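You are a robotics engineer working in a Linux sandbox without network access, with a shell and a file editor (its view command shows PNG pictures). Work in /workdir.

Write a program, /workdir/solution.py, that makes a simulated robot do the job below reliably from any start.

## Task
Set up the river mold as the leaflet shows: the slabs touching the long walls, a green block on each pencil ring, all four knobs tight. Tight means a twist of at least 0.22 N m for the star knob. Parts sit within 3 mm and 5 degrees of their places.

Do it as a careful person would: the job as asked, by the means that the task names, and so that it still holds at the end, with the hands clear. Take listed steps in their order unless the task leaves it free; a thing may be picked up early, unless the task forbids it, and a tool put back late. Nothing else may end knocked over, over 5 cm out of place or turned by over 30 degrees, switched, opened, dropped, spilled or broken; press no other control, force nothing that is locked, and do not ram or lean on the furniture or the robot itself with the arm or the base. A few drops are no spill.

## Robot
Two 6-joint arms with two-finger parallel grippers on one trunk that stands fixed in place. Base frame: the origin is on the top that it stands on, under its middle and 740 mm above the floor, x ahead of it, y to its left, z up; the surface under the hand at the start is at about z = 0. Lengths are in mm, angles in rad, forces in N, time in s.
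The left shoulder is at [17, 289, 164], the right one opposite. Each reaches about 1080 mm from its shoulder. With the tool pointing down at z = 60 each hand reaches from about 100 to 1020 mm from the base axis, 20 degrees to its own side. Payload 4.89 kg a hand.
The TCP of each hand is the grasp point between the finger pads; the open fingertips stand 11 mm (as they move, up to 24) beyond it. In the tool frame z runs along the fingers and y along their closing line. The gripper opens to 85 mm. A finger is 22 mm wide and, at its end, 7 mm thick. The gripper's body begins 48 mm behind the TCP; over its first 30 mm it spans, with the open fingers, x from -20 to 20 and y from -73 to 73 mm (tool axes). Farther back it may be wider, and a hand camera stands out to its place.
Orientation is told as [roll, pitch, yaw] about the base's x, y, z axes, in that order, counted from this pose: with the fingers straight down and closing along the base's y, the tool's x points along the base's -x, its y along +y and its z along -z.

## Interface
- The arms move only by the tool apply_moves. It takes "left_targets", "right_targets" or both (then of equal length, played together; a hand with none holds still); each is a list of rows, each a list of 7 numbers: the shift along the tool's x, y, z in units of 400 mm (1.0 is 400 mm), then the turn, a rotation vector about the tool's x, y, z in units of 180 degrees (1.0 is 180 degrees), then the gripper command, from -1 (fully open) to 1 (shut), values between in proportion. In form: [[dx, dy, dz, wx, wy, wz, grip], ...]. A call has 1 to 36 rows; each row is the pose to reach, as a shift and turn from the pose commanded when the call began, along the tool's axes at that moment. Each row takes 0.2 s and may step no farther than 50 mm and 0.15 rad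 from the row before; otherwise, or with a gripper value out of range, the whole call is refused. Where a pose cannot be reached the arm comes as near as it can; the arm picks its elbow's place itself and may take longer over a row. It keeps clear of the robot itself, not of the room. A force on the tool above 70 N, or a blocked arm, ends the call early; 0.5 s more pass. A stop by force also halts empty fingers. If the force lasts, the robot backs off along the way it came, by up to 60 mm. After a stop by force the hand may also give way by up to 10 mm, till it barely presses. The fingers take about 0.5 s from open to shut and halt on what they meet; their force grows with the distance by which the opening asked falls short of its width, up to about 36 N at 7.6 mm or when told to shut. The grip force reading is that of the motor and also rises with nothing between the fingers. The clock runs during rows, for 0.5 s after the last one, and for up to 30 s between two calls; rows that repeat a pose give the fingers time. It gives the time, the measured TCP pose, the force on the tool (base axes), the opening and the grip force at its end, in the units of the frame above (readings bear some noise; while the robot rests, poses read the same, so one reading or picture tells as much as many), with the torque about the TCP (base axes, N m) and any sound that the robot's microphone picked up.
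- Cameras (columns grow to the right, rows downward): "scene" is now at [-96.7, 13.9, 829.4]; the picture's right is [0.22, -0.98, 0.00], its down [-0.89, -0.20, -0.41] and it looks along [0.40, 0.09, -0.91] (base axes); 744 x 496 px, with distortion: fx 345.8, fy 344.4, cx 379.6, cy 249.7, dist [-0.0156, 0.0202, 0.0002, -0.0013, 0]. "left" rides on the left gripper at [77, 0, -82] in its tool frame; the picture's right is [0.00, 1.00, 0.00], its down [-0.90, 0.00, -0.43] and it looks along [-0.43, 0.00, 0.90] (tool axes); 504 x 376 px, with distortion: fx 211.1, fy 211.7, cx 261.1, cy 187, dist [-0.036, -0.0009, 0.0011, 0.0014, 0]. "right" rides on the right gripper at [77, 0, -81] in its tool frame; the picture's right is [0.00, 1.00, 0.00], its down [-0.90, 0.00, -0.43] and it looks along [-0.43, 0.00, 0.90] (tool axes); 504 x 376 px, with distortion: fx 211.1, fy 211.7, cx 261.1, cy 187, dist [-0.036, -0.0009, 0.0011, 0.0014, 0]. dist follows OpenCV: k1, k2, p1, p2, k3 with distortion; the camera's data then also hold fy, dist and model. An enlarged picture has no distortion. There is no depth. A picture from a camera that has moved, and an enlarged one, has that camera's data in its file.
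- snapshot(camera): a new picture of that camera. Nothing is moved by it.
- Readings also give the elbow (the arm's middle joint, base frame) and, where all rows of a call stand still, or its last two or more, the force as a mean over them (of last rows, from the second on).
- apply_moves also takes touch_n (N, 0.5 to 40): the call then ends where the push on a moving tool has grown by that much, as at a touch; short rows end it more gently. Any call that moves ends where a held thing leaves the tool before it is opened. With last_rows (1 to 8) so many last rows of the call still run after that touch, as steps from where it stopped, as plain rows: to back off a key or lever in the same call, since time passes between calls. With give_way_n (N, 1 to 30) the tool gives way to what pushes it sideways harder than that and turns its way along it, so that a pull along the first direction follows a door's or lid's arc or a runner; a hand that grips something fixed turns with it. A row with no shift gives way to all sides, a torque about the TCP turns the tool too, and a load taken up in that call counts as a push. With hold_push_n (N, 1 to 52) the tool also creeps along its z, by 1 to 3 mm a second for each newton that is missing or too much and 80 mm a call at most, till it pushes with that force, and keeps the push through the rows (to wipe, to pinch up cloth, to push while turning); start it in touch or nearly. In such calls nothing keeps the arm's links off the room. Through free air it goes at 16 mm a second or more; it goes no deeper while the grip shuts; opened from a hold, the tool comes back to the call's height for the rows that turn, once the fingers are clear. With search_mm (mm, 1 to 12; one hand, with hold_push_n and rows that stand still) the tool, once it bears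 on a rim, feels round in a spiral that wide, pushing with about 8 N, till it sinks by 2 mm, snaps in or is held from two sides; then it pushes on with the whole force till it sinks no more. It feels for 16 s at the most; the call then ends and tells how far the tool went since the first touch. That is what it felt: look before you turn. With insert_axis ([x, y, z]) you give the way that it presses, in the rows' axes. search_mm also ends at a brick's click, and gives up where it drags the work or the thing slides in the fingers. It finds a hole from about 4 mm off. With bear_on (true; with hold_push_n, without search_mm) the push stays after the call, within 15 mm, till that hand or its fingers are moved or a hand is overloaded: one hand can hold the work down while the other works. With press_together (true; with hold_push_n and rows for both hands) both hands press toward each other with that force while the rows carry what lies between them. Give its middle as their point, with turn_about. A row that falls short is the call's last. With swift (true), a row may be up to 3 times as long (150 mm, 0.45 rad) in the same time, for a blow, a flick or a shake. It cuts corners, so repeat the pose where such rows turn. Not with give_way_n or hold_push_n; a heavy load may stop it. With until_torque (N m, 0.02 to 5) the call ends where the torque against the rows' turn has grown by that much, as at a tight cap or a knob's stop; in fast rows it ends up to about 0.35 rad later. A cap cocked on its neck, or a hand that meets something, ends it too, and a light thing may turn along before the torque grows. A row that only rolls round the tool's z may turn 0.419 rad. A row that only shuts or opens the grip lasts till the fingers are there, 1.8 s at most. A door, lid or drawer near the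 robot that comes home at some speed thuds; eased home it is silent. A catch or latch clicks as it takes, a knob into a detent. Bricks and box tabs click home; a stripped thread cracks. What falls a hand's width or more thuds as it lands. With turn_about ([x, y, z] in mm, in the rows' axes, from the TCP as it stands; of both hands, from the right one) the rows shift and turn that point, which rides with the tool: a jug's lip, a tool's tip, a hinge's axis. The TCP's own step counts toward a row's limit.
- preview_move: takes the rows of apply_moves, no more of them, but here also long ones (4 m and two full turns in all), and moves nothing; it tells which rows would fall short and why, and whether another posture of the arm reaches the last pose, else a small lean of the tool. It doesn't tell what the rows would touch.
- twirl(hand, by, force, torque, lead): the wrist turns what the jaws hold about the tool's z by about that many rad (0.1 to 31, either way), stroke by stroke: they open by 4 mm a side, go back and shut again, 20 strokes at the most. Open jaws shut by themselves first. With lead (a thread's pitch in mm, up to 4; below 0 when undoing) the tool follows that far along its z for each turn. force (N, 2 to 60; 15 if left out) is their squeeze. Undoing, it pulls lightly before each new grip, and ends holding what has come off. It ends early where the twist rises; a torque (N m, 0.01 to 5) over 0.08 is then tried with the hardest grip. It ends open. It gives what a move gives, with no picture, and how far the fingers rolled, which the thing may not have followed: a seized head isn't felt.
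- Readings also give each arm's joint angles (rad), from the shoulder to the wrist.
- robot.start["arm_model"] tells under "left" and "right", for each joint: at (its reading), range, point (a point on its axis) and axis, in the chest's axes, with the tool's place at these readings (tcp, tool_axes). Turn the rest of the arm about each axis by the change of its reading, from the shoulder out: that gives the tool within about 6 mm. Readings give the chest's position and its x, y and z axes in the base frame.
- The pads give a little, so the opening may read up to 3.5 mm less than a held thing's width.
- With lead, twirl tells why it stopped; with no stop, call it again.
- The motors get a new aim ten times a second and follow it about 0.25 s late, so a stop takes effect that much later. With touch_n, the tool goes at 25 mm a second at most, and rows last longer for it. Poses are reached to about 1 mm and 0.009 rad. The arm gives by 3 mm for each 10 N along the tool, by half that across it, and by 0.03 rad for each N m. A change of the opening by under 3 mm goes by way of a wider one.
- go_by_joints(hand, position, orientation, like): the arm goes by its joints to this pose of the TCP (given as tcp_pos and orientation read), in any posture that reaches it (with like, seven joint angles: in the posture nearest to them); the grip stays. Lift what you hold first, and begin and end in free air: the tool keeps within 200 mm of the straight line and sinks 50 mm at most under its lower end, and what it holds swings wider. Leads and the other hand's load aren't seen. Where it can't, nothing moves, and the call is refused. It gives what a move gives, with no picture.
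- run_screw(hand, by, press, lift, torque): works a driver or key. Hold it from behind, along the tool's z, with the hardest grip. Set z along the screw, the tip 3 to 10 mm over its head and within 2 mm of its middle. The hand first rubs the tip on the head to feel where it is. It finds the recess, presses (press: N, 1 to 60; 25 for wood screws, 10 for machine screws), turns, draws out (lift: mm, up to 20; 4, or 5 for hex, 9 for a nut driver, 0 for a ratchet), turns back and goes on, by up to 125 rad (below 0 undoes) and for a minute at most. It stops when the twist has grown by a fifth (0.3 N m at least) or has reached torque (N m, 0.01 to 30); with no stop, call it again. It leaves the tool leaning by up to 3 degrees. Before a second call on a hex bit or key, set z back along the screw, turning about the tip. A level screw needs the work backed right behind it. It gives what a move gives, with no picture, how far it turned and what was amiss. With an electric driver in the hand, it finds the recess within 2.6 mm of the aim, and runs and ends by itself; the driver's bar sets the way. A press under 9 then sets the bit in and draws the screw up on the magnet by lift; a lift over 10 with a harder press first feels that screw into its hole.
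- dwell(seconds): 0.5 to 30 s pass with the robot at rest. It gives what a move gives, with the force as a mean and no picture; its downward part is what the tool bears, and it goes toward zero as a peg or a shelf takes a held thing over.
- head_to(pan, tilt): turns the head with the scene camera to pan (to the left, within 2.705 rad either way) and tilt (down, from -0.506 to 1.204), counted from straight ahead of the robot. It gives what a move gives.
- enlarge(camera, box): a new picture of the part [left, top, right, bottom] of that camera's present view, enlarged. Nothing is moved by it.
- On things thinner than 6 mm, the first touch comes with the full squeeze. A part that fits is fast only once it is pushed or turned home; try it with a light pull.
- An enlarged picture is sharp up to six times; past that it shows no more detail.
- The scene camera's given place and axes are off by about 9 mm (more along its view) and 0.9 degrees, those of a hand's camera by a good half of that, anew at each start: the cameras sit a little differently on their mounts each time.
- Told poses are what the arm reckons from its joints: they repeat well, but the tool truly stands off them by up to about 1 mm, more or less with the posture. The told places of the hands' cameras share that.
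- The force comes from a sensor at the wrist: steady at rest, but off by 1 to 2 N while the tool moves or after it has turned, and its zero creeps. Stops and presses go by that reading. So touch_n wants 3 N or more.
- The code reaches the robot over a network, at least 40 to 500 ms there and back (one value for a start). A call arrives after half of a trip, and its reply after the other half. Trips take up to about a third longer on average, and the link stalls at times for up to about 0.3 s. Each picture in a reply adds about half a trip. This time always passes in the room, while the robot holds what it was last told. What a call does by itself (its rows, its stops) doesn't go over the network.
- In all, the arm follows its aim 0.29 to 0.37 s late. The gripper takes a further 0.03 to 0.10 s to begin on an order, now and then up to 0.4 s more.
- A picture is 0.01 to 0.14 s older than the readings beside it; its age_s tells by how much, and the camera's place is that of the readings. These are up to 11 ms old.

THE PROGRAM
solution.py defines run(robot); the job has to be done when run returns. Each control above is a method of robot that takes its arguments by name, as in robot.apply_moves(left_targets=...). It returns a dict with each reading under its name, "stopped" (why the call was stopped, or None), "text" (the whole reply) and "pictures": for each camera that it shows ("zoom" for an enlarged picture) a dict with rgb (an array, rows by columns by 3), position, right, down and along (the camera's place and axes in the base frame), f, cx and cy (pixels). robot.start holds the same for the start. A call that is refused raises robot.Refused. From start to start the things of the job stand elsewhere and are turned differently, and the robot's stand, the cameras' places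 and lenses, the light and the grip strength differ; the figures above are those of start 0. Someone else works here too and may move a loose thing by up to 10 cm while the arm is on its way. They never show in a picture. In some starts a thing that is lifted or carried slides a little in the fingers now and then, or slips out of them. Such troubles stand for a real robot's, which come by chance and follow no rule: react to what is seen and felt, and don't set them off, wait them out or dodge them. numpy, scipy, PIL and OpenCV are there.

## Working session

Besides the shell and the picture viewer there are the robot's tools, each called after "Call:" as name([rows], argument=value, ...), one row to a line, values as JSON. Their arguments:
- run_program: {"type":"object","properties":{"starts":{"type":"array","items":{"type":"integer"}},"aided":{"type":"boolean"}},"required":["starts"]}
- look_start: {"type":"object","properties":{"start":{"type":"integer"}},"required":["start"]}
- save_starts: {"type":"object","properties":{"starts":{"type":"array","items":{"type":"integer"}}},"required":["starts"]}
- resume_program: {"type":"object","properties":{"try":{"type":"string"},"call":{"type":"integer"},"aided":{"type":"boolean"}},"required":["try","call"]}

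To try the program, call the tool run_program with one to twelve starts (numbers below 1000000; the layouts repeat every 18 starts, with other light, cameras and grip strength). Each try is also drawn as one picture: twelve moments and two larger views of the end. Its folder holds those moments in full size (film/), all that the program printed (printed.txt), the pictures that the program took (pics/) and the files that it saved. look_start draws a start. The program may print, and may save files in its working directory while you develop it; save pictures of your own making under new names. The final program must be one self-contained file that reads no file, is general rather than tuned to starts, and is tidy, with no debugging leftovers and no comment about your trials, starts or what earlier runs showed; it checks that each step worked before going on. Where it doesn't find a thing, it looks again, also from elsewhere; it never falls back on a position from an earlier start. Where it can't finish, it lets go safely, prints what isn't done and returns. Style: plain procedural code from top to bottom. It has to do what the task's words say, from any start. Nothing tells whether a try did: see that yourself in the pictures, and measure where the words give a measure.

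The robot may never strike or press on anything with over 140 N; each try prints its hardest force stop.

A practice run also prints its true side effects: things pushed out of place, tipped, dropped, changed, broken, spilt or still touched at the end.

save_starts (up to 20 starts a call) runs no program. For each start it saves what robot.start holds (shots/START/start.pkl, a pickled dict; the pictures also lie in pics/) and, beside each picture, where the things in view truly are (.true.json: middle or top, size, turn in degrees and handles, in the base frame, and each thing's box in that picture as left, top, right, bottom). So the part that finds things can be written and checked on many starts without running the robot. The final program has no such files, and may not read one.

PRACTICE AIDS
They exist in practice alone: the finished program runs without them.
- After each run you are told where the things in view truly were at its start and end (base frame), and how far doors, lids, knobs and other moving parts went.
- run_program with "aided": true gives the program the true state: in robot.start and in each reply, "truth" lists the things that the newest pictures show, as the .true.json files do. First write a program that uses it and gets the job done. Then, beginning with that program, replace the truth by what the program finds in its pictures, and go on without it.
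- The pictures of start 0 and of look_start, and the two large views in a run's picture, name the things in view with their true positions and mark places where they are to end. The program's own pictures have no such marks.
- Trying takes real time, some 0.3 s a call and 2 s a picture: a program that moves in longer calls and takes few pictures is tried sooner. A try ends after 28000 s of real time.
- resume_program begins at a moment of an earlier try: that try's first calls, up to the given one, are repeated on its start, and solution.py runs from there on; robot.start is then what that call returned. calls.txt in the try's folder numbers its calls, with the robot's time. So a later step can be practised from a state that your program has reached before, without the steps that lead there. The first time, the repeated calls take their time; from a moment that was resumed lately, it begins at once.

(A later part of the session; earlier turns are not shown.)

```bash
cd /workdir && cat src/d_scan.py src/e_begin.py
```

```text
# ---------------------------------------------------------------- keeping track of the loose parts

class Part:
    def __init__(self, kind, place):
        self.kind, self.frame = kind, place
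        self.seen_in, self.sharpness = 0, 0.0  # the last picture that showed it; pixels per mm behind its frame
        self.doubted = False  # whether the last picture that should have shown it didn't
        self.suspect = False  # whether it may have fallen over
        self.grooves = 0.0  # how surely a long wall's grooves are on the side that its frame says


def upright(part):
    return part.frame[2, 2] > 0.9999


def propped(part):
    """Whether a part leans or lies on something other than the bench."""
    return not any(abs((part.frame @ inv(lie))[2] - (0, 0, 1, 0)) @ (100, 100, 0, 1) < 2 for lie in part.kind.lies)


def loose(kind):
    return [part for part in job.loose if part.kind is kind]


def carried():
    return [Part(grip.part.kind, frame(job.aim[hand]) @ inv(grip.frame)) for hand, grip in job.grip.items() if grip]


def missing(kind):
    return COUNTS[kind.name] - sum(part.kind is kind for part in job.loose + job.placed + carried())


def open_bench(shot):
    """The picture without the studs, the leaflet, what the hands hold and all beyond the bench."""
    sheet = transform(job.leaflet @ shift(pitch=SHEET_PITCH), at_height(along_outline(SHEET, 400)[0], 0))
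    corners = job.bench.mean(0) + along_outline(rectangle(*np.ptp(job.bench, axis=0)), 400)[0]
    hidden = silhouette(shot, sheet, 3) | ~silhouette(shot, np.vstack([at_height(corners, z) for z in (0, 45)]))
    for stud in STUDS:
        hidden |= silhouette(shot, transform(job.plate, grid([-4, 4], [-4, 4], [PLATE_TOP, STUD_TOP]) + (*stud, 0)))
    return without(shot, hidden | shadow_of(shot, carried()))


def without_known(shot, but=None, colour=None):
    """The picture without the mold and the known parts. For a part that may lie on top of them,
    only those of its own colour are left out."""
    things = [part for part in job.placed + job.loose
              if part is not but and not part.doubted and colour in (None, part.kind.colour)]
    if colour in (None, "white"):
        things.append(Part(KIT["plate"], job.plate))
    return without(shot, shadow_of(shot, things))


def groove_contrast(shot, place):
    """How much darker a long wall's top is where its grooves should be than across from them."""
    spots = grid([x + step for x in (-GROOVE_X, GROOVE_X) for step in (-3, 0, 3)], [6.5, 7.5], [44])
    grooves, across = (project(shot, transform(place, spots * (1, side, 1))) for side in (-1, 1))
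    darker = np.log((sample(shot.rgb[..., 0], across) + 20) / (sample(shot.rgb[..., 0], grooves) + 20))
    return (darker * (sample(shot.seen, grooves) & sample(shot.seen, across))).mean()


def note(shot, part, place):
    """Takes over the place at which a picture shows a part, unless a much closer picture gave it."""
    sharpness = shot.f / apart(place, shot.told)
    part.seen_in, part.doubted = shot.number, False
    if sharpness < 0.7 * part.sharpness and apart(place, part.frame) < 5:
        return
    part.frame, part.sharpness = place, sharpness
    if part.kind.name == "long wall" and upright(part) and sharpness > 0.6:
        part.grooves += sharpness ** 2 * groove_contrast(shot, place)
        if part.grooves < 0:
            part.frame, part.grooves = place @ shift(yaw=np.pi), -part.grooves


def follow(shot, part):
    """Refines a known part's place; forgets the part where the picture shows bare bench instead."""
    shot = without_known(shot, part, part.kind.colour if propped(part) else None)
    in_view = judge(shot, part.kind, part.frame).in_view
    if in_view < 0.3:
        return
    place, share = fit_thing([shot], part.kind, part.frame)
    verdict = judge(shot, part.kind, place)
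    if share + verdict.lenient > 1.15 and verdict.lenient > 0.35:
        note(shot, part, place)
        return
    part.doubted = True
    covered = shadow_of(shot, [part], 1) & shot.seen
    if in_view > 0.6 and colours(shot)["bench"][covered].sum() > 0.8 * covered.sum():
        job.loose.remove(part)


def discover(shot, kind, fallen):
    """The places of the parts of this kind, upright or fallen, that the picture shows and that aren't known."""
    shot = without_known(shot, colour=kind.colour if fallen else None)
    likely = ndimage.binary_fill_holes(colours(shot)[kind.colour] * shot.seen > 0.5)
    patches, _ = ndimage.label(ndimage.binary_opening(likely))
    lies, spread, in_view, ends = kind.lies[:1], LEVEL, 0.65, 2
    if fallen:
        lies, spread, in_view, ends = [shift(z=z) @ lie for z in (0, 19, 38, 62) for lie in kind.lies], ASKEW, 0.45, 1
    for label in np.flatnonzero(np.bincount(patches.ravel())[1:] > 1.2 * kind.length) + 1:
        for _ in range(4):
            place, score = max([best_place(shot, (patches == label) & shot.seen, kind, lie) for lie in lies],
                               key=lambda found: found[1])
            if score < 0.4:
                break
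            place, share = fit_thing([shot], kind, place, spread, (8, 5, 3, 1.5))
            verdict = judge(shot, kind, place)
            if share + verdict.score < 1.35 or verdict.score < 0.5 or verdict.in_view < in_view or verdict.ends < ends:
                break
            yield place
            shot = without(shot, shadow_of(shot, [Part(kind, place)]))


def scan(shot):
    """Brings the list of loose parts up to date with a picture."""
    shot = open_bench(shot)
    for part in list(job.loose):
        follow(shot, part)
    for fallen, kind in product([False] + [True] * (job.upset and shot.camera in HANDS), map(KIT.get, COUNTS)):
        if not missing(kind) and (fallen or not any(part.doubted for part in loose(kind))):
            continue
        for place in discover(shot, kind, fallen):
            unseen = [part for part in loose(kind) if part.seen_in != shot.number and not fallen]
            moved = [part for part in unseen if part.doubted and apart(part.frame, place) < 120]
            if moved or unseen and not missing(kind):
                job.loose.remove(min(moved or unseen, key=lambda part: apart(part.frame, place)))
            if missing(kind):
                job.loose.append(Part(kind, place))
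                job.loose[-1].suspect = job.upset
                note(shot, job.loose[-1], place)


def survey(camera):
    shot = look(camera)
    scan(shot)
    return shot


def nearer_hand(spot):
    return "left" if spot[1] > job.plate[1, 3] + 120 else "right"


def whim(count):
    """Random costs that grow with each setback, so that what failed isn't just repeated."""
    return job.setbacks * job.chance.uniform(0, 1, count)


def viewpoint(hand, spot, distance, yaw):
    """A pose from which the hand's camera sees the spot, as steeply and as near to yaw as may be,
    and how unhandy it is."""
    turn, slant, more = grid(np.arange(-6, 6) * np.pi / 6, [-0.3, 0, 0.35, 0.7, 1.0], [0, -40, 60]).T
    hands = shift(*spot, pitch=slant, yaw=yaw + turn) @ shift(77 - 0.35 * (distance + more), 0, distance + more - 82)
    poses = pose_of(hands)
    sight = np.linspace(np.tile(spot, (len(poses), 1)), (hands @ MOUNT)[:, :3, 3], 12, axis=1)
    in_the_way = MAST + arm_links(hand, poses)[0][:5] + arm_links(OTHER[hand], PARK[OTHER[hand]][None])[0]
    good = (clearance(hand, poses, 85, obstacles()) > 10) & (gap_to_capsules(sight, 0, in_the_way) > 25)
    costs = np.where(good & (poses[:, 2] > 75), 3 * abs(slant) + abs(turn) + abs(more) / 50, np.inf)
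    costs += whim(len(costs))
    return poses[np.argmin(costs)], costs.min()


def view(spot, distance, yaw, hands=HANDS, take=survey):
    """A close picture of a spot, or None where no hand's camera gets there."""
    options = {hand: viewpoint(hand, spot, distance, yaw) for hand in hands}
    hand = min(hands, key=lambda hand: options[hand][1] + 4 * (hand != nearer_hand(spot)))
    if options[hand][1] == np.inf:
        return None
    park(OTHER[hand])
    return take(hand) if works(travel, hand, options[hand][0], 85) else None


def examine(part):
    """Finds from three sides how a part lies that may have fallen over; forgets it if it isn't there."""
    kind, middle = part.kind, (part.frame @ part.kind.middle)[:3, 3]
    yaw = wrap(np.arctan2(part.frame[1, 0], part.frame[0, 0]), np.pi)
    shots = [view(middle, 160 + kind.length / 3, yaw + turn, take=look) for turn in (-1.57, 0, 1.57)]
    job.loose.remove(part)
    shots, fits, maps = [without_known(open_bench(shot), colour=kind.colour) for shot in shots if shot], [], obstacles()
    lifts = middle[2] - (kind.lies @ kind.middle)[:, 2, 3]
    for shot, lie in product(shots, [*kind.lies, *(shift(z=lifts) @ kind.lies)[lifts > 8]]):
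        guess, score = best_place(shot, shadow_of(shot, [part], 5), kind, lie)
        pivot = shift(*(guess @ kind.middle)[:3, 3])
        turns = np.arange(4 if kind.round else 1) * np.pi / 2 if score > 0.25 else []
        for turn, spread in product(turns, (LEVEL, ASKEW)):
            place = pivot @ shift(yaw=turn) @ inv(pivot) @ guess
            place, share = fit_thing(shots, kind, place, spread, (12, 8, 5, 3, 1.5))
            body = transform(place, kind.body)
            afloat = max(0, min(body[:, 2].min(), *gap_to_things(body[None], maps)) - 2)
            score = np.mean([judge(other, kind, place).score for other in shots])
            fits.append((share + score + 0.12 * (not propped(Part(kind, place))) - 0.03 * afloat, place))
    quality, part.frame = max(fits, key=lambda fit: fit[0], default=(0, None))
    if quality > 1.2:
        part.suspect, part.doubted, part.grooves = False, False, 0.0
        job.loose.append(part)


def search(kinds):
    """Looks closely wherever the bench hasn't been seen bare, until all parts of these kinds are known."""
    axes = [np.arange(low + 25, high - 25, 5) for low, high in job.bench.T]
    cells = at_height(grid(*axes), 0)
    for yaw, berth in (0, 12), (1.5, -1), (-1.5, -1):  # at first it keeps away from known things
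        doubt = 0.4 * (gap_to_leaflet(cells[:, None], 10) > 0) * (gap_to_feet(cells[:, None]) > 0)
        shots = [survey(hand) for hand in HANDS]
        for _ in range(10):
            for shot in filter(None, shots + [survey("scene")]):
                pixels, shot = project(shot, cells), without_known(open_bench(shot))
                seen = sample(shot.seen, pixels) & (doubt > 0)
                doubt[seen] = sample(colours(shot)["bench"], pixels[seen]) < 0.5
            if not any(map(missing, kinds)):
                return
            blind = (doubt * (gap_to_things(cells[:, None], obstacles()) > berth)).reshape(len(axes[0]), -1)
            shares = (cv2.GaussianBlur(blind, (0, 0), 4) + 3 * cv2.GaussianBlur(blind, (0, 0), 14)).ravel()
            if shares.max() < 0.1:
                break
            spot = cells[np.argmax(shares)]
            doubt[norm(cells - spot, axis=1) < 60] = 0
            shots = [view(spot, 280, yaw)]
        job.upset = True


def begin(robot):
    start = robot.start
    vars(job).clear()
    vars(job).update(
        robot=robot, reply=start, lens=start["pictures"], pictures=0, loose=[], placed=[], blue={}, plate_for={},
        fix={camera: np.zeros(6) for camera in HANDS + ("scene",)}, grip=dict.fromkeys(HANDS), rings=[], upset=False,
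        bias={hand: np.zeros(3) for hand in HANDS}, gap=dict.fromkeys(HANDS, 85.0), setbacks=0,
        bumps={hand: [] for hand in HANDS},
        base={hand: np.add(start["arm_model"][hand]["point"][0], start["chest position"]) for hand in HANDS})
    job.chance = np.random.default_rng(0)
    job.aim = {hand: measured(hand) for hand in HANDS}
    job.bench = np.array([job.base["right"][:2], job.base["left"][:2] + (400, 0)])  # until it is seen


def overview(slack):
    """Finds the bench, the plate and the leaflet with the head camera, turning the head if need be."""
    for pan, tilt in [(0.2, 1.12), (0, 1.2), (0.45, 1.0), (-0.2, 1.0)]:
        shot = look("scene")
        if works(find_bench, shot, slack) and (job.plate_for or works(find_plate, shot)) and works(find_leaflet, shot):
            return shot
        job.reply = job.robot.head_to(pan=pan, tilt=tilt)
        job.blue.clear()
    raise Trouble("the bench with the mold's plate can't be found")


def get_bearings():
    for hand in HANDS:
        straight(hand, raised(job.aim[hand], max(0, 320 - job.aim[hand][2])))
        straight(hand, raised(PARK[hand], 20), rest=2)
    shot = overview(70)
    seen = job.plate
    for hand in ("right", "left"):
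        if not any(works(calibrate, hand, height) for height in (0, 35, 70)):
            raise Trouble(f"the {hand} camera can't be calibrated")
    calibrate_scene(shot, seen)
    park("left")
    overview(25)
```

```bash
cd /workdir && cat src/f_pick.py
```

```text
# ---------------------------------------------------------------- picking up

PAD = 11.0  # from a finger's tip and sides to the middle of what it holds
CLOSE_UP_ERROR = 0.5  # how much too far ahead a hand's camera places what is right under the fingers


def grips(kind, lie, awkward):
    """The ways to hold a part that lies like this, in sets of one width and opening: the hand's frames
    in the part's frame and how unhandy each is. The awkward ones are narrow, shallow or far off its middle."""
    turns, pitches, offsets, bite = [0], np.arange(-3, 8 if kind.round else 6) * 0.15, [0], kind.bite
    if lie[2, 2] < 0.5 and kind.round:  # steeply, so that the wrist can turn it over
        pitches, offsets, bite = [-0.62, 0.95], [lie[0, 2] * (19 - kind.height / 2)], 26
    elif lie[2, 2] < 0.5:  # off its middle, so that the other hand can take it over
        offsets = np.array([-32, 32] + [-55, 55] * awkward) - kind.waist
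    elif kind.round:
        turns = np.arange(0, 6.2, LOBE) if kind.period else np.arange(0, 3.1, 0.26)
    else:
        offsets = [0] + [-20, 20] * (not kind.waist) + [-79, -45, 45] * awkward
    turn, flip, pitch = grid(turns, [0, np.pi], pitches).T
    rim = along_outline(kind.outline, 600)[0]
    skin = transform(lie, np.vstack([at_height(rim, z) for z in np.linspace(0, kind.height, 3)]))
    for offset, play, less in grid(offsets, [10, 6][:1 + awkward], [0, 5][:1 + awkward]):
        x = kind.waist + offset
        if abs(x) + 5 > kind.length / 2:
            continue
        across = skin[abs(skin[:, 0] - x) < PAD, 1]
        z = less + np.maximum(skin[:, 2].max() - bite + PAD, PAD * (np.cos(pitch) + abs(np.sin(pitch))) + 3)
        frames = (inv(lie) @ shift(yaw=turn) @ shift(x, (across.min() + across.max()) / 2, z, 0, pitch, flip)
                  @ shift(z=finger_reach(np.ptp(across)) - PAD))
        slant = np.arccos(np.clip(frames[:, 2, 2], -1, 1)) if kind.round else abs(pitch)
        costs = 6 * slant + abs(pitch) + 2 * (pitch < 0)
        yield frames, costs + abs(offset) / 10 + less + 10 - play, np.ptp(across), np.ptp(across) + play


def backed_off(poses, height):
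    """Poses lifted a little and then drawn back along the fingers until they are that much higher."""
    up = frame(poses)[..., :3, 2]
    return raised(poses, 12) + np.concatenate([up * (height - 12) / up[..., 2:], 0 * up], -1)


def placing_pose(grip, place, maps):
    """The handiest pose that puts a gripped part at this place and lets go of it, or None."""
    kind = grip.part.kind
    step = 0.13 if kind.round else 2 * np.pi if kind.name == "long wall" else kind.period
    poses = pose_of(place @ shift(yaw=np.arange(0, 6.2, step)) @ grip.frame)
    room = np.min([clearance(grip.hand, raised(poses, up), grip.width + 6, maps) for up in (0, 50, 100)], axis=0)
    best = np.argmax(np.minimum(room, 6) - abs(poses[:, 5]) - 100 * (room < 1))
    return poses[best] if room[best] >= 1 else None


def possible_grips(parts, hands, awkward):
    """The grips for which there is room at these parts, the handiest first."""
    options = []
    for part in parts:
        kind, maps, near = part.kind, obstacles(part), nearer_hand(part.frame[:3, 3])
        ways = [way for lie in kind.lies if (part.frame @ inv(lie))[2, 2] > 0.65 for way in grips(kind, lie, awkward)]
        for (frames, costs, width, gap), hand in product(ways, hands):
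            poses = pose_of(part.frame @ frames)
            room = clearance(hand, poses, gap, maps)
            for up in (12, 40):
                k = np.flatnonzero(room > 2)
                if len(k):
                    room[k] = np.minimum(room[k], clearance(hand, backed_off(poses[k], kind.bite + up), gap, maps))
            twist = abs(wrap(poses[:, 5] - (job.aim[hand][5] if len(hands) == 1 else 0)))
            total = costs + 4 * (hand != near) + 0.5 * twist - 0.4 * np.minimum(room, 9) + whim(len(costs))
            options += [SimpleNamespace(part=part, hand=hand, frame=frames[k], width=width, gap=gap, cost=total[k],
                                        final=False) for k in np.flatnonzero(room > 2)]
    return sorted(options, key=lambda grip: grip.cost)


def choose_grip(parts, target, hands=HANDS):
    """The handiest grip on one of the parts, or None. It is final if it can also put the part at its target."""
    fallback = []
    for awkward in (False, True):
        options = possible_grips(parts, hands, awkward)
        for grip in [grip for grip in options if upright(grip.part) and abs(grip.frame[0, 3]) < 42][:30]:
            if target is not None:
                place = job.plate_for[grip.hand] @ target
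                grip.final = placing_pose(grip, place, obstacles(grip.part)) is not None
            if grip.final:
                return grip
        fallback += options[:1]
    return fallback[0] if fallback else None


def check_hold(grip, shot, slack):
    """Makes sure by sight that the load hasn't slid far in the fingers."""
    kind = grip.part.kind
    edges, least = list(kind.edges), 0.2 if kind.colour == "black" else 0.5
    if kind.colour == "white":  # what is behind it may be as white
        edges[0], least = SimpleNamespace(**{**vars(edges[0]), "look": "changes"}), 0
    pads, held = inv(camera_frame(shot)) @ frame(job.aim[grip.hand]) @ shift(z=-12), shift(z=12) @ inv(grip.frame)
    (x, _, z, _, pitch, _), share = fit_edges([shot], edges, lambda slide, _: pads @ frame(slide) @ held,
                                              (3, 0.5, 4, 0.005, 0.07, 0.005), (8, 6, 4, 3, 2, 1.5))
    ahead = x + 0.9 * z * kind.round  # a small part is seen at a slant
    limits = (4.5 if kind.name == "short wall" else 3, 8, 0.1)
    if share < least / slack or (np.abs([ahead, z, pitch]) > np.multiply(limits, slack)).any():
        raise Trouble(f"the {kind.name} has slid in the fingers")


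def expect(part, shot):
    if shot and (part.doubted or part not in job.loose):
        if part in job.loose:
            job.loose.remove(part)
        raise Trouble(f"the {part.kind.name} isn't where it was")


def pick_up(grip):
    """Lines the fingers up over the part by sight, grips it and lifts it off the bench."""
    part, hand, name, height = grip.part, grip.hand, grip.part.kind.name, grip.part.kind.bite + 12
    park(OTHER[hand])
    travel(hand, backed_off(pose_of(part.frame @ grip.frame), height), grip.gap)
    for _ in range(3):
        expect(part, survey(hand))
        pose = pose_of(part.frame @ grip.frame)
        above = backed_off(pose, height)
        if norm((above - job.aim[hand])[:3]) < 1.5:
            break
        travel(hand, above)
    straight(hand, raised(pose, 12), pose, step=5, rest=2, touch_n=8)
    if job.aim[hand][2] > pose[2] + 3:
        part.suspect = True
        raise Trouble(f"the fingers met something on their way to the {name}")
    set_gap(hand, 0)
    width = opening(hand)
    if abs(width - grip.width) > 3:
        set_gap(hand, max(grip.gap, width + 6))
        part.suspect = True
        raise Trouble(f"the fingers shut to {width} mm, which isn't the {name}'s width")
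    look(hand)
    miss = pose_of(inv(frame(pose)) @ frame(job.aim[hand])) * (1, 0, 1, 0, 1, 0)  # the fingers undo the rest
    grip.frame, job.grip[hand] = grip.frame @ frame(miss) @ shift(x=CLOSE_UP_ERROR), grip
    job.loose.remove(part)
    if not straight(hand, raised(pose, 12), above, step=12) or not holds(hand):
        raise Trouble(f"the {name} didn't come up with the hand")


def read_grooves(wall, hand):
    """Makes sure of the side that a long wall's grooves are on."""
    for x in (-100, 100):
        if wall.grooves < 0.2:
            expect(wall, view(transform(wall.frame, [(x, 0, 44)])[0], 150, job.aim[hand][5], [hand]))
    if wall.grooves < 0.2:
        raise Trouble("the long wall's grooves can't be made out")


def drag_free(part):
    """Draws a part that is too hemmed in to be gripped into the open, with the shut fingers on its top."""
    body, maps = transform(part.frame, part.kind.body), obstacles(part)
    low, high = body[:, 2].min(), body[:, 2].max()
    x, y, _ = (part.frame @ part.kind.middle)[:3, 3]
    ways = at_height(np.vstack([circle(far, corners=24) for far in (35, 70, 120)]), 0)
    swept = np.linspace(0 * ways, ways, 9)[:, :, None] + body * (1, 1, 0)
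    points = swept.reshape(-1, 1, 3)
    gaps = np.min([gap_to_things(points, {top: maps[top] for top in maps if top > low + 5}), gap_to_feet(points),
                   gap_to_leaflet(points, 10), gap_to_edge(points) - 20], axis=0).reshape(swept.shape[:3])
    rubs = (gaps <= 0).mean(2)
    costs = 20 * (rubs.max(0) - rubs[0]) + np.exp(-gaps[-1] / 25).mean(1) + norm(ways, axis=1) / 1000
    options = []
    for hand, k, yaw in product(HANDS, np.argsort(costs)[:8], np.arange(-6, 6) * np.pi / 6):
        pose, way = np.r_[x, y, high + finger_reach(0), 0, 0, yaw], np.r_[ways[k], 0, 0, 0]
        if clearance(hand, np.linspace(pose, pose + way, 6), 0, maps).min() > 3:
            options.append((costs[k] + 0.02 * abs(yaw) + 0.02 * whim(None), hand, pose, way))
    if not options:
        return
    _, hand, pose, way = min(options, key=lambda option: option[0])
    park(OTHER[hand])
    travel(hand, raised(pose, 20), 0)
    if abs(lower(hand, pose, 6)) < 6:
        straight(hand, job.aim[hand] + way, step=5, hold_push_n=8)
        job.aim[hand], part.frame = measured(hand), frame(way) @ part.frame
    straight(hand, raised(job.aim[hand], 50), step=15, rest=2)
    part.suspect = True


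def fetch(kind, target):
    """Picks up a part of this kind or, where the fingers have no room, what lies nearest to one."""
    if missing(kind):
        search([kind])
    for part in [part for part in loose(kind) if part.suspect]:
        examine(part)
    if not loose(kind):
        raise Trouble(f"no {kind.name} is to be found")
    grip = choose_grip(loose(kind), target)
    if not grip:
        wanted = KDTree(np.vstack([transform(part.frame, kind.body) for part in loose(kind)]))
        near = [part for part in job.loose if wanted.query(transform(part.frame, part.kind.body))[0].min() < 25]
        target, grip = None, choose_grip(near, None)
    if not grip:
        drag_free(job.chance.choice(loose(kind)))
        raise Trouble(f"a {kind.name} was hemmed in")
    part, hand = grip.part, grip.hand
    part.sharpness, yaw = 0.0, pose_of(part.frame @ grip.frame)[5]
    expect(part, view((part.frame @ part.kind.middle)[:3, 3], 190 + part.kind.length / 5, yaw, [hand]))
    if part.kind.name == "long wall" and upright(part):
        read_grooves(part, hand)
    grip = choose_grip([part], target, [hand])
    if not grip:
        raise Trouble(f"no room to grip a {kind.name}")
    pick_up(grip)
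    return grip


# ---------------------------------------------------------------- putting down for a better grip

def let_go(grip, place, parts):
    set_gap(grip.hand, grip.width + 6)
    job.grip[grip.hand], grip.part.frame = None, place
    parts.append(grip.part)


def bare_place(grip):
    """A free and handy place on the bench for the load, as nearly upright as the grip allows."""
    kind, hand, maps = grip.part.kind, grip.hand, obstacles()
    x, y, yaw = grid(*[np.arange(low + 60, high - 60, 18) for low, high in job.bench.T], np.arange(0, 6.2, 0.39)).T
    handy = job.plate[:2, 3] + (40, 290 if hand == "left" else -290) + job.chance.uniform(-60, 60, 2)
    for lie in kind.lies[(kind.lies @ grip.frame)[:, 2, 2] > 0.45]:
        places = shift(x, y, yaw=yaw) @ lie
        poses, points = pose_of(places @ grip.frame), transform(places, kind.body[::2]) * (1, 1, 0)
        room = np.min([gap_to_things(points, maps), gap_to_leaflet(points, 20), gap_to_edge(points) - 20], axis=0)
        twist = abs(abs(poses[:, 5]) - 1.6 * (lie[2, 2] < 0.5))  # a lying part may be needed from its other end
        costs = norm(poses[:, :2] - handy, axis=1) / 15 + 3 * twist - np.minimum(room, 35)
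        order = np.argsort(costs + 1000 * (room < 8))[:np.count_nonzero(room >= 8)]
        ways = poses, raised(poses, 45), backed_off(poses, 60)
        for good in np.array_split(order, 100):
            for way in ways:
                good = good[clearance(hand, way[good], grip.gap, maps) > 4] if len(good) else good
            if len(good):
                return places[good[0]]
    raise Trouble(f"no free place for the {kind.name}")


def put_down(grip):
    part, hand = grip.part, grip.hand
    park(OTHER[hand])
    survey("scene")
    place = bare_place(grip)
    pose = pose_of(place @ grip.frame)
    travel(hand, raised(pose, 28 + part.kind.length / 10))
    look(hand)
    if lower(hand, pose, 6 if part.kind.round else 12, 3) > part.kind.bite + 3:
        raise Trouble(f"something is in the way of the {part.kind.name}")
    let_go(grip, place, job.loose)
    part.suspect = not upright(part)
    straight(hand, raised(job.aim[hand], 12), backed_off(pose, 60), step=15, rest=2)


def meeting(grip, held):
    """The poses of the giving and of the taking hand at which a part can pass from one grip to the other."""
    giver, taker, maps = grip.hand, OTHER[grip.hand], obstacles()
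    x, y, z, roll, yaw = grid([-60, 40], np.arange(-350, 351, 100), [110, 170], np.arange(1, 8, 2) * np.pi / 4,
                              np.arange(12) * np.pi / 6).T
    places = shift(job.plate[0, 3] + x, job.plate[1, 3] + y, z, roll, 0, yaw) @ inv(grip.part.kind.middle)
    gives, takes = places @ grip.frame, places @ held
    spread = (gives - takes)[:, 1, 2] * (1 if giver == "left" else -1)
    good = (gives[:, 2, 2] > 0.45) & (takes[:, 2, 2] > 0.45) & (spread > 0.9)
    gives, takes = pose_of(gives[good]), pose_of(takes[good])
    for k in np.argsort(norm(gives[:, :3] - job.aim[giver][:3], axis=1) + gives[:, 2] - 300 * spread[good]):
        give, take = gives[k], takes[k]
        gaps = [gaps_round(giver, give[None], 85, maps, grip, PARK[taker])]
        for hand, pose, other in (giver, give, take), (taker, take, give):
            way = drawn_back(pose, np.linspace(0, 140, 8))
            gaps += [clearance(hand, way, 85, maps), gaps_round(hand, way[-1:], 85, maps, None, other)]
        if min(gap.min() for gap in gaps) > 15:
            return give, take
    raise Trouble(f"no room to pass the {grip.part.kind.name} to the other hand")


def drawn_back(pose, by=140):
    return pose_of(frame(pose) @ shift(z=by))


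def hand_over(grip):
    """Passes a long part that had fallen over to the other hand, which holds it a quarter turn more upright."""
    kind, giver, taker = grip.part.kind, grip.hand, OTHER[grip.hand]
    fingers = KDTree(transform(grip.frame, gripper_points(grip.width + 16)))
    lie = kind.lies[1 if grip.frame[2, 2] < -0.5 else 0]
    ways = [(cost, held, width) for frames, costs, width, _ in grips(kind, lie, True)
            for held, cost in zip(frames, costs)
            if fingers.query(transform(held, gripper_points(width + 25)))[0].min() > 12]
    if not ways:
        raise Trouble(f"no room for the other hand on the {kind.name}")
    _, held, width = min(ways, key=lambda way: way[0] - way[1][0, 0] * grip.frame[0, 0])
    give, take = meeting(grip, held)
    travel(giver, give)
    check_hold(grip, look(giver), 3)
    travel(taker, drawn_back(take), min(width + 25, 85))
    look(taker)
    if straight(taker, drawn_back(take, 50)) and straight(taker, take, step=5, touch_n=10):
        set_gap(taker, 0)
    if abs(opening(taker) - width) > 4:
        set_gap(taker, min(width + 25, 85))
        straight(taker, drawn_back(take), step=20)
        raise Trouble(f"the other hand didn't get hold of the {kind.name}")
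    set_gap(giver, grip.width + 16)
    job.grip = {giver: None, taker: grip}
    grip.hand, grip.frame, grip.width, grip.gap = taker, held, width, width + 10
    straight(giver, drawn_back(give), step=20, rest=2)
```

```bash
cd /workdir && cat src/g_place.py src/h_run.py
```

```text
# ---------------------------------------------------------------- putting parts in their places

def placed(*names):
    return [part for part in job.placed if part.kind.name in names]


def rings_on(slab_frame):
    return [slab_frame @ shift(*ring, KIT["slab"].height) for ring in RINGS]


def slabs_only(shot):
    """The picture without the walls' tops and the blocks, which hide the slabs' edges."""
    tops = [silhouette(shot, transform(wall.frame, at_height(wall.kind.outline, wall.kind.height)), 1)
            for wall in placed("long wall", "short wall")]
    return without(shot, np.any(tops, axis=0) | shadow_of(shot, placed("block") + carried(), 1))


def nearest_ring(shot, place):
    """The pencil ring nearest to a place, as this picture shows it."""
    slab = min(placed("slab"), key=lambda slab: apart(slab.frame, place))
    seen, _ = fit_thing([slabs_only(shot)], slab.kind, slab.frame, (2, 2, 0.2, 0.001, 0.001, 0.005), (4, 2, 1.5))
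    return min(rings_on(seen), key=lambda ring: apart(ring, place))


def line_up(hand, pose):
    """Takes the hand to a pose just below it, as exactly as the arm can."""
    for _ in range(3):
        straight(hand, pose, step=5, rest=2, touch_n=8)
        shot = look(hand)
        if norm(difference(pose, job.aim[hand])[[0, 1, 5]] * (1, 1, 80)) < 0.6:
            break
    return shot


def plate_error(shot):
    """How far from where this arm reckons it the picture shows the plate."""
    plate = job.plate_for[shot.camera]
    seen, share = fit_thing([without(shot, shadow_of(shot, job.placed + carried()))], KIT["plate"], plate,
                            (2, 2, 0.5, 0.001, 0.001, 0.002), (4, 2, 1.5))
    return (seen - plate)[:2, 3] * (share > 0.5)


def feel_in(hand, force):
    """Presses the load onto the rim that it bears on and feels round for the way in."""
    down = -(frame(job.aim[hand]) @ TOOL)[2, :3]
    play(hand, [job.aim[hand]] * 8, hold_push_n=force, search_mm=5, insert_axis=down.tolist())
    job.aim[hand] = measured(hand)


def insert(grip, place):
    """Lowers the load into its place. Tells how far above it the hand came to bear."""
    hand, kind = grip.hand, grip.part.kind
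    pose, force = placing_pose(grip, place, obstacles()), 6 if kind.round else 14
    if pose is None:
        raise Trouble(f"no room to put the {kind.name} in")
    travel(hand, raised(pose, kind.depth + 28))
    shot = look(hand)
    if kind.name == "short wall":
        pose[:2] += plate_error(shot)
    if kind.name == "block":  # this picture and the one after the slab's push both count
        pose[:2] += 0.6 * (nearest_ring(shot, place) - place)[:2, 3]
    pose[:2] += (0, 1.4, -1.4)[job.misses % 3] * place[:2, 0]
    check_hold(grip, line_up(hand, raised(pose, kind.depth + 14)), 1 + job.setbacks // 3)
    height = lower(hand, pose, force)
    if height > max(3, kind.depth - 14):
        feel_in(hand, force)
        if job.aim[hand][2] - pose[2] < height - 1.5:
            height = lower(hand, np.r_[job.aim[hand][:2], pose[2:]], force)
    if not -7 < height < (3 if kind.round else 10):
        job.misses += 1
        raise Trouble(f"the {kind.name} doesn't go in")
    return height


def feel_top(hand, part):
    """Presses on a part's middle with the shut fingers. Tells how much higher than expected its top is."""
    top = transform(part.frame, [(0, 0, part.kind.height + finger_reach(0))])[0]
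    pose = np.r_[top, 0, 0, job.aim[hand][5]]
    travel(hand, raised(pose, 18), 0)
    height = lower(hand, pose, 10)
    straight(hand, raised(pose, 50), rest=2)
    return height


def take_back(grip, reason):
    """Grips a part again that doesn't sit right, so that it is taken out and put in anew."""
    pose = pose_of(grip.part.frame @ grip.frame)
    travel(grip.hand, raised(pose, 35), grip.width + 8)
    lower(grip.hand, pose, 8, 0)
    set_gap(grip.hand, 0)
    job.placed.remove(grip.part)
    job.grip[grip.hand] = grip
    raise Trouble(reason)


def push_slab(hand, slab, place):
    """Pushes a slab to its wall with the shut fingers in the river. Tells whether it touches the wall."""
    x, y, turn = grid([0, 6], np.arange(-40, -27), np.arange(-1, 3) * np.pi / 2 + 0.22).T
    poses = pose_of(slab.frame @ shift(x, y, 12 + finger_reach(0), yaw=turn))
    room = clearance(hand, poses, 0, obstacles())
    best = np.argmax(np.minimum(room, 4) - 0.3 * abs(wrap(poses[:, 5] - job.aim[hand][5])))
    if room[best] < 1:
        return False
    start, ahead = poses[best], np.r_[place[:3, 1], 0, 0, 0]
    travel(hand, raised(start, 25), 0)
    look(hand)
    straight(hand, raised(start, 14), start, step=5, touch_n=8)
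    met = job.aim[hand][2] < start[2] + 4 and not straight(hand, start + 42 * ahead, step=3, touch_n=14)
    straight(hand, job.aim[hand] - 5 * met * ahead, raised(job.aim[hand] - 5 * met * ahead, 40), step=10)
    travel(hand, pose_of(frame(raised(job.aim[hand], 80)) @ shift(x=-20)), 85)
    shot = slabs_only(look(hand))
    slab.frame, share = max([fit_thing([shot], slab.kind, place @ shift(y=-short)) for short in (0, 6, 12, 18)],
                            key=lambda fit: fit[1])
    _, y, _, _, _, yaw = pose_of(inv(place) @ slab.frame)
    return met and share > 0.4 and y > -1.2 and abs(yaw) < 0.015


def twist_reached(text):
    """The twist at which a twirl says that it ended."""
    slipped = re.search(r"at about ([0-9.]+) N m", text)
    return TWIST if "torque asked" in text else float(slipped[1]) if slipped else 0.0


def tighten(grip, place):
    """Screws a knob down from the top of its stud. If it doesn't get tight there, it is taken off again."""
    hand, knob = grip.hand, grip.part
    pose = np.r_[place[:2, 3], THREAD_START + 4 + finger_reach(grip.width), 0, 0, job.aim[hand][5]]
    travel(hand, raised(pose, 35), grip.width + 10)
    line_up(hand, raised(pose, 22))
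    lower(hand, pose, 8, 0)
    for _ in range(7):
        job.reply = job.robot.twirl(hand=hand, by=31, force=15, torque=TWIST, lead=PITCH)
        job.aim[hand], job.gap[hand] = measured(hand), opening(hand)
        tight = twist_reached(job.reply["text"]) > 0.8 * TWIST
        if tight:
            break
        if job.aim[hand][2] < pose[2] - 5:
            straight(hand, raised(job.aim[hand], 3), rest=2)
    straight(hand, raised(job.aim[hand], 50), rest=2)
    knob.frame = shift(z=BAR_TOP - knob.frame[2, 3]) @ knob.frame
    if feel_top(hand, knob) < 3 and tight:
        return
    travel(hand, raised(pose, 35), grip.width + 10)
    lower(hand, raised(pose, -4), 8, 0)
    for _ in range(4):
        job.reply = job.robot.twirl(hand=hand, by=-31, force=30, lead=-PITCH)
        job.aim[hand], job.gap[hand] = measured(hand), opening(hand)
        if opening(hand) < grip.width + 3:
            job.placed.remove(knob)
            grip.frame, job.grip[hand], job.gap[hand] = shift(z=4 + finger_reach(grip.width)), grip, 0
            break
    raise Trouble("a knob doesn't get tight")


def install(grip, target):
    """Puts the load in its place on the plate and checks that it sits as it should."""
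    hand, part, name = grip.hand, grip.part, grip.part.kind.name
    place = job.plate_for[hand] @ target
    height = insert(grip, place)
    turn = pose_of(inv(place) @ frame(job.aim[hand]) @ inv(grip.frame))[5]
    let_go(grip, place @ shift(yaw=turn), job.placed)
    straight(hand, raised(job.aim[hand], 10), raised(job.aim[hand], 70), step=15, rest=2)
    if height > 2 and not part.kind.round and feel_top(hand, part) > 2.5:
        take_back(grip, f"the {name} isn't right down")
    if name == "slab":
        if not any(push_slab(hand, part, place @ shift(y=SLAB_PUSH)) for _ in range(3)):
            raise Trouble("the slab doesn't touch its wall")
        job.rings += rings_on(inv(job.plate_for[hand]) @ part.frame)
    if name == "block":
        shot = look(hand)
        part.frame, share = fit_thing([shot], part.kind, part.frame, reaches=(8, 5, 3, 1.5))
        if share < 0.4 or apart(part.frame, nearest_ring(shot, place)) > min(2.1 + 0.2 * job.setbacks, 3):
            take_back(grip, "the block isn't on its ring")
    if name == "knob":
        tighten(grip, place)


# ---------------------------------------------------------------- the job

def steps():
    """What goes where on the plate, in the leaflet's order."""
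    for yaw in (np.pi, 0):
        yield "long wall", shift(yaw=yaw) @ shift(0, 85, PLATE_TOP)
    for x in (GROOVE_X, -GROOVE_X):
        yield "short wall", shift(x, 0, PLATE_TOP, yaw=np.pi / 2)
    for yaw in (np.pi, 0):
        yield "slab", shift(yaw=yaw) @ shift(0, 43.5 - SLAB_PUSH, PLATE_TOP)
    for ring in job.rings[::-1]:
        yield "block", ring
    for x in (70, -70):
        yield "bar", shift(x, 0, WALL_TOP, yaw=np.pi / 2)
    for x, y in STUDS[::-1]:
        yield "knob", shift(x, y, THREAD_START)


def get_clear(hand):
    """Lifts the hand straight out of the mold, or takes it off the bench by the roomiest way."""
    pose = job.aim[hand]
    if (abs(transform(inv(job.plate), [pose[:3]])[0, :2]) < (165, 110)).all():
        goal = raised(pose, 170 - pose[2])
    else:
        goals = np.array([way(pose, z - pose[2]) for z in (100, 70) for way in (backed_off, raised)])
        goal = goals[np.argmax(np.minimum(clearance(hand, goals, opening(hand), obstacles()), 3))]
    if goal[2] > pose[2] + 12 and not straight(hand, raised(pose, 12), goal, step=5, rest=2, touch_n=30):
        straight(hand, goal, step=5, rest=2, touch_n=30)
    if job.grip[hand] and not holds(hand):
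        job.grip[hand] = None


def free_hands():
    """After a setback: takes the hands clear and puts down what they hold."""
    for hand in HANDS:
        get_clear(hand)
    for hand in HANDS:
        if job.grip[hand]:
            put_down(job.grip[hand])


def set_up(kind, target):
    """Gets one part to its place, beginning anew after each setback."""
    job.setbacks, job.misses, count = 0, 0, len(job.placed)
    for _ in range(16):
        try:
            if job.setbacks:
                free_hands()
            grip = fetch(kind, target)
            if grip.final:
                return install(grip, target)
            if grip.frame[2, 2] < 0.3 and not grip.part.kind.round:
                hand_over(grip)
            put_down(grip)
        except (Trouble, job.robot.Refused) as trouble:
            print(f"Setback: {trouble}")
            job.setbacks, job.upset = job.setbacks + 1, True
            if len(job.placed) > count:
                break
    raise Trouble(f"a {kind.name} can't be put in its place")


def leave(hand):
    """Lets go of a load on whatever is right below it, and parks the hand."""
    if job.grip[hand]:
        straight(hand, raised(job.aim[hand], 20 - job.aim[hand][2]), step=5, touch_n=8)
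        let_go(job.grip[hand], frame(job.aim[hand]) @ inv(job.grip[hand].frame), job.loose)
        get_clear(hand)
    park(hand)


def stand_clear():
    works(free_hands)
    for hand in HANDS:
        works(leave, hand)


def run(robot):
    begin(robot)
    to_do = [name for name, count in COUNTS.items() for _ in range(count)]
    try:
        get_bearings()
        search([KIT[name] for name in COUNTS])
        for name, target in steps():
            set_up(KIT[name], target)
            to_do.remove(name)
    except (Trouble, robot.Refused) as trouble:
        print(f"Stopped: {trouble}")
    stand_clear()
    print("Not in place: " + ", ".join(to_do) if to_do else "The mold is set up.")
```

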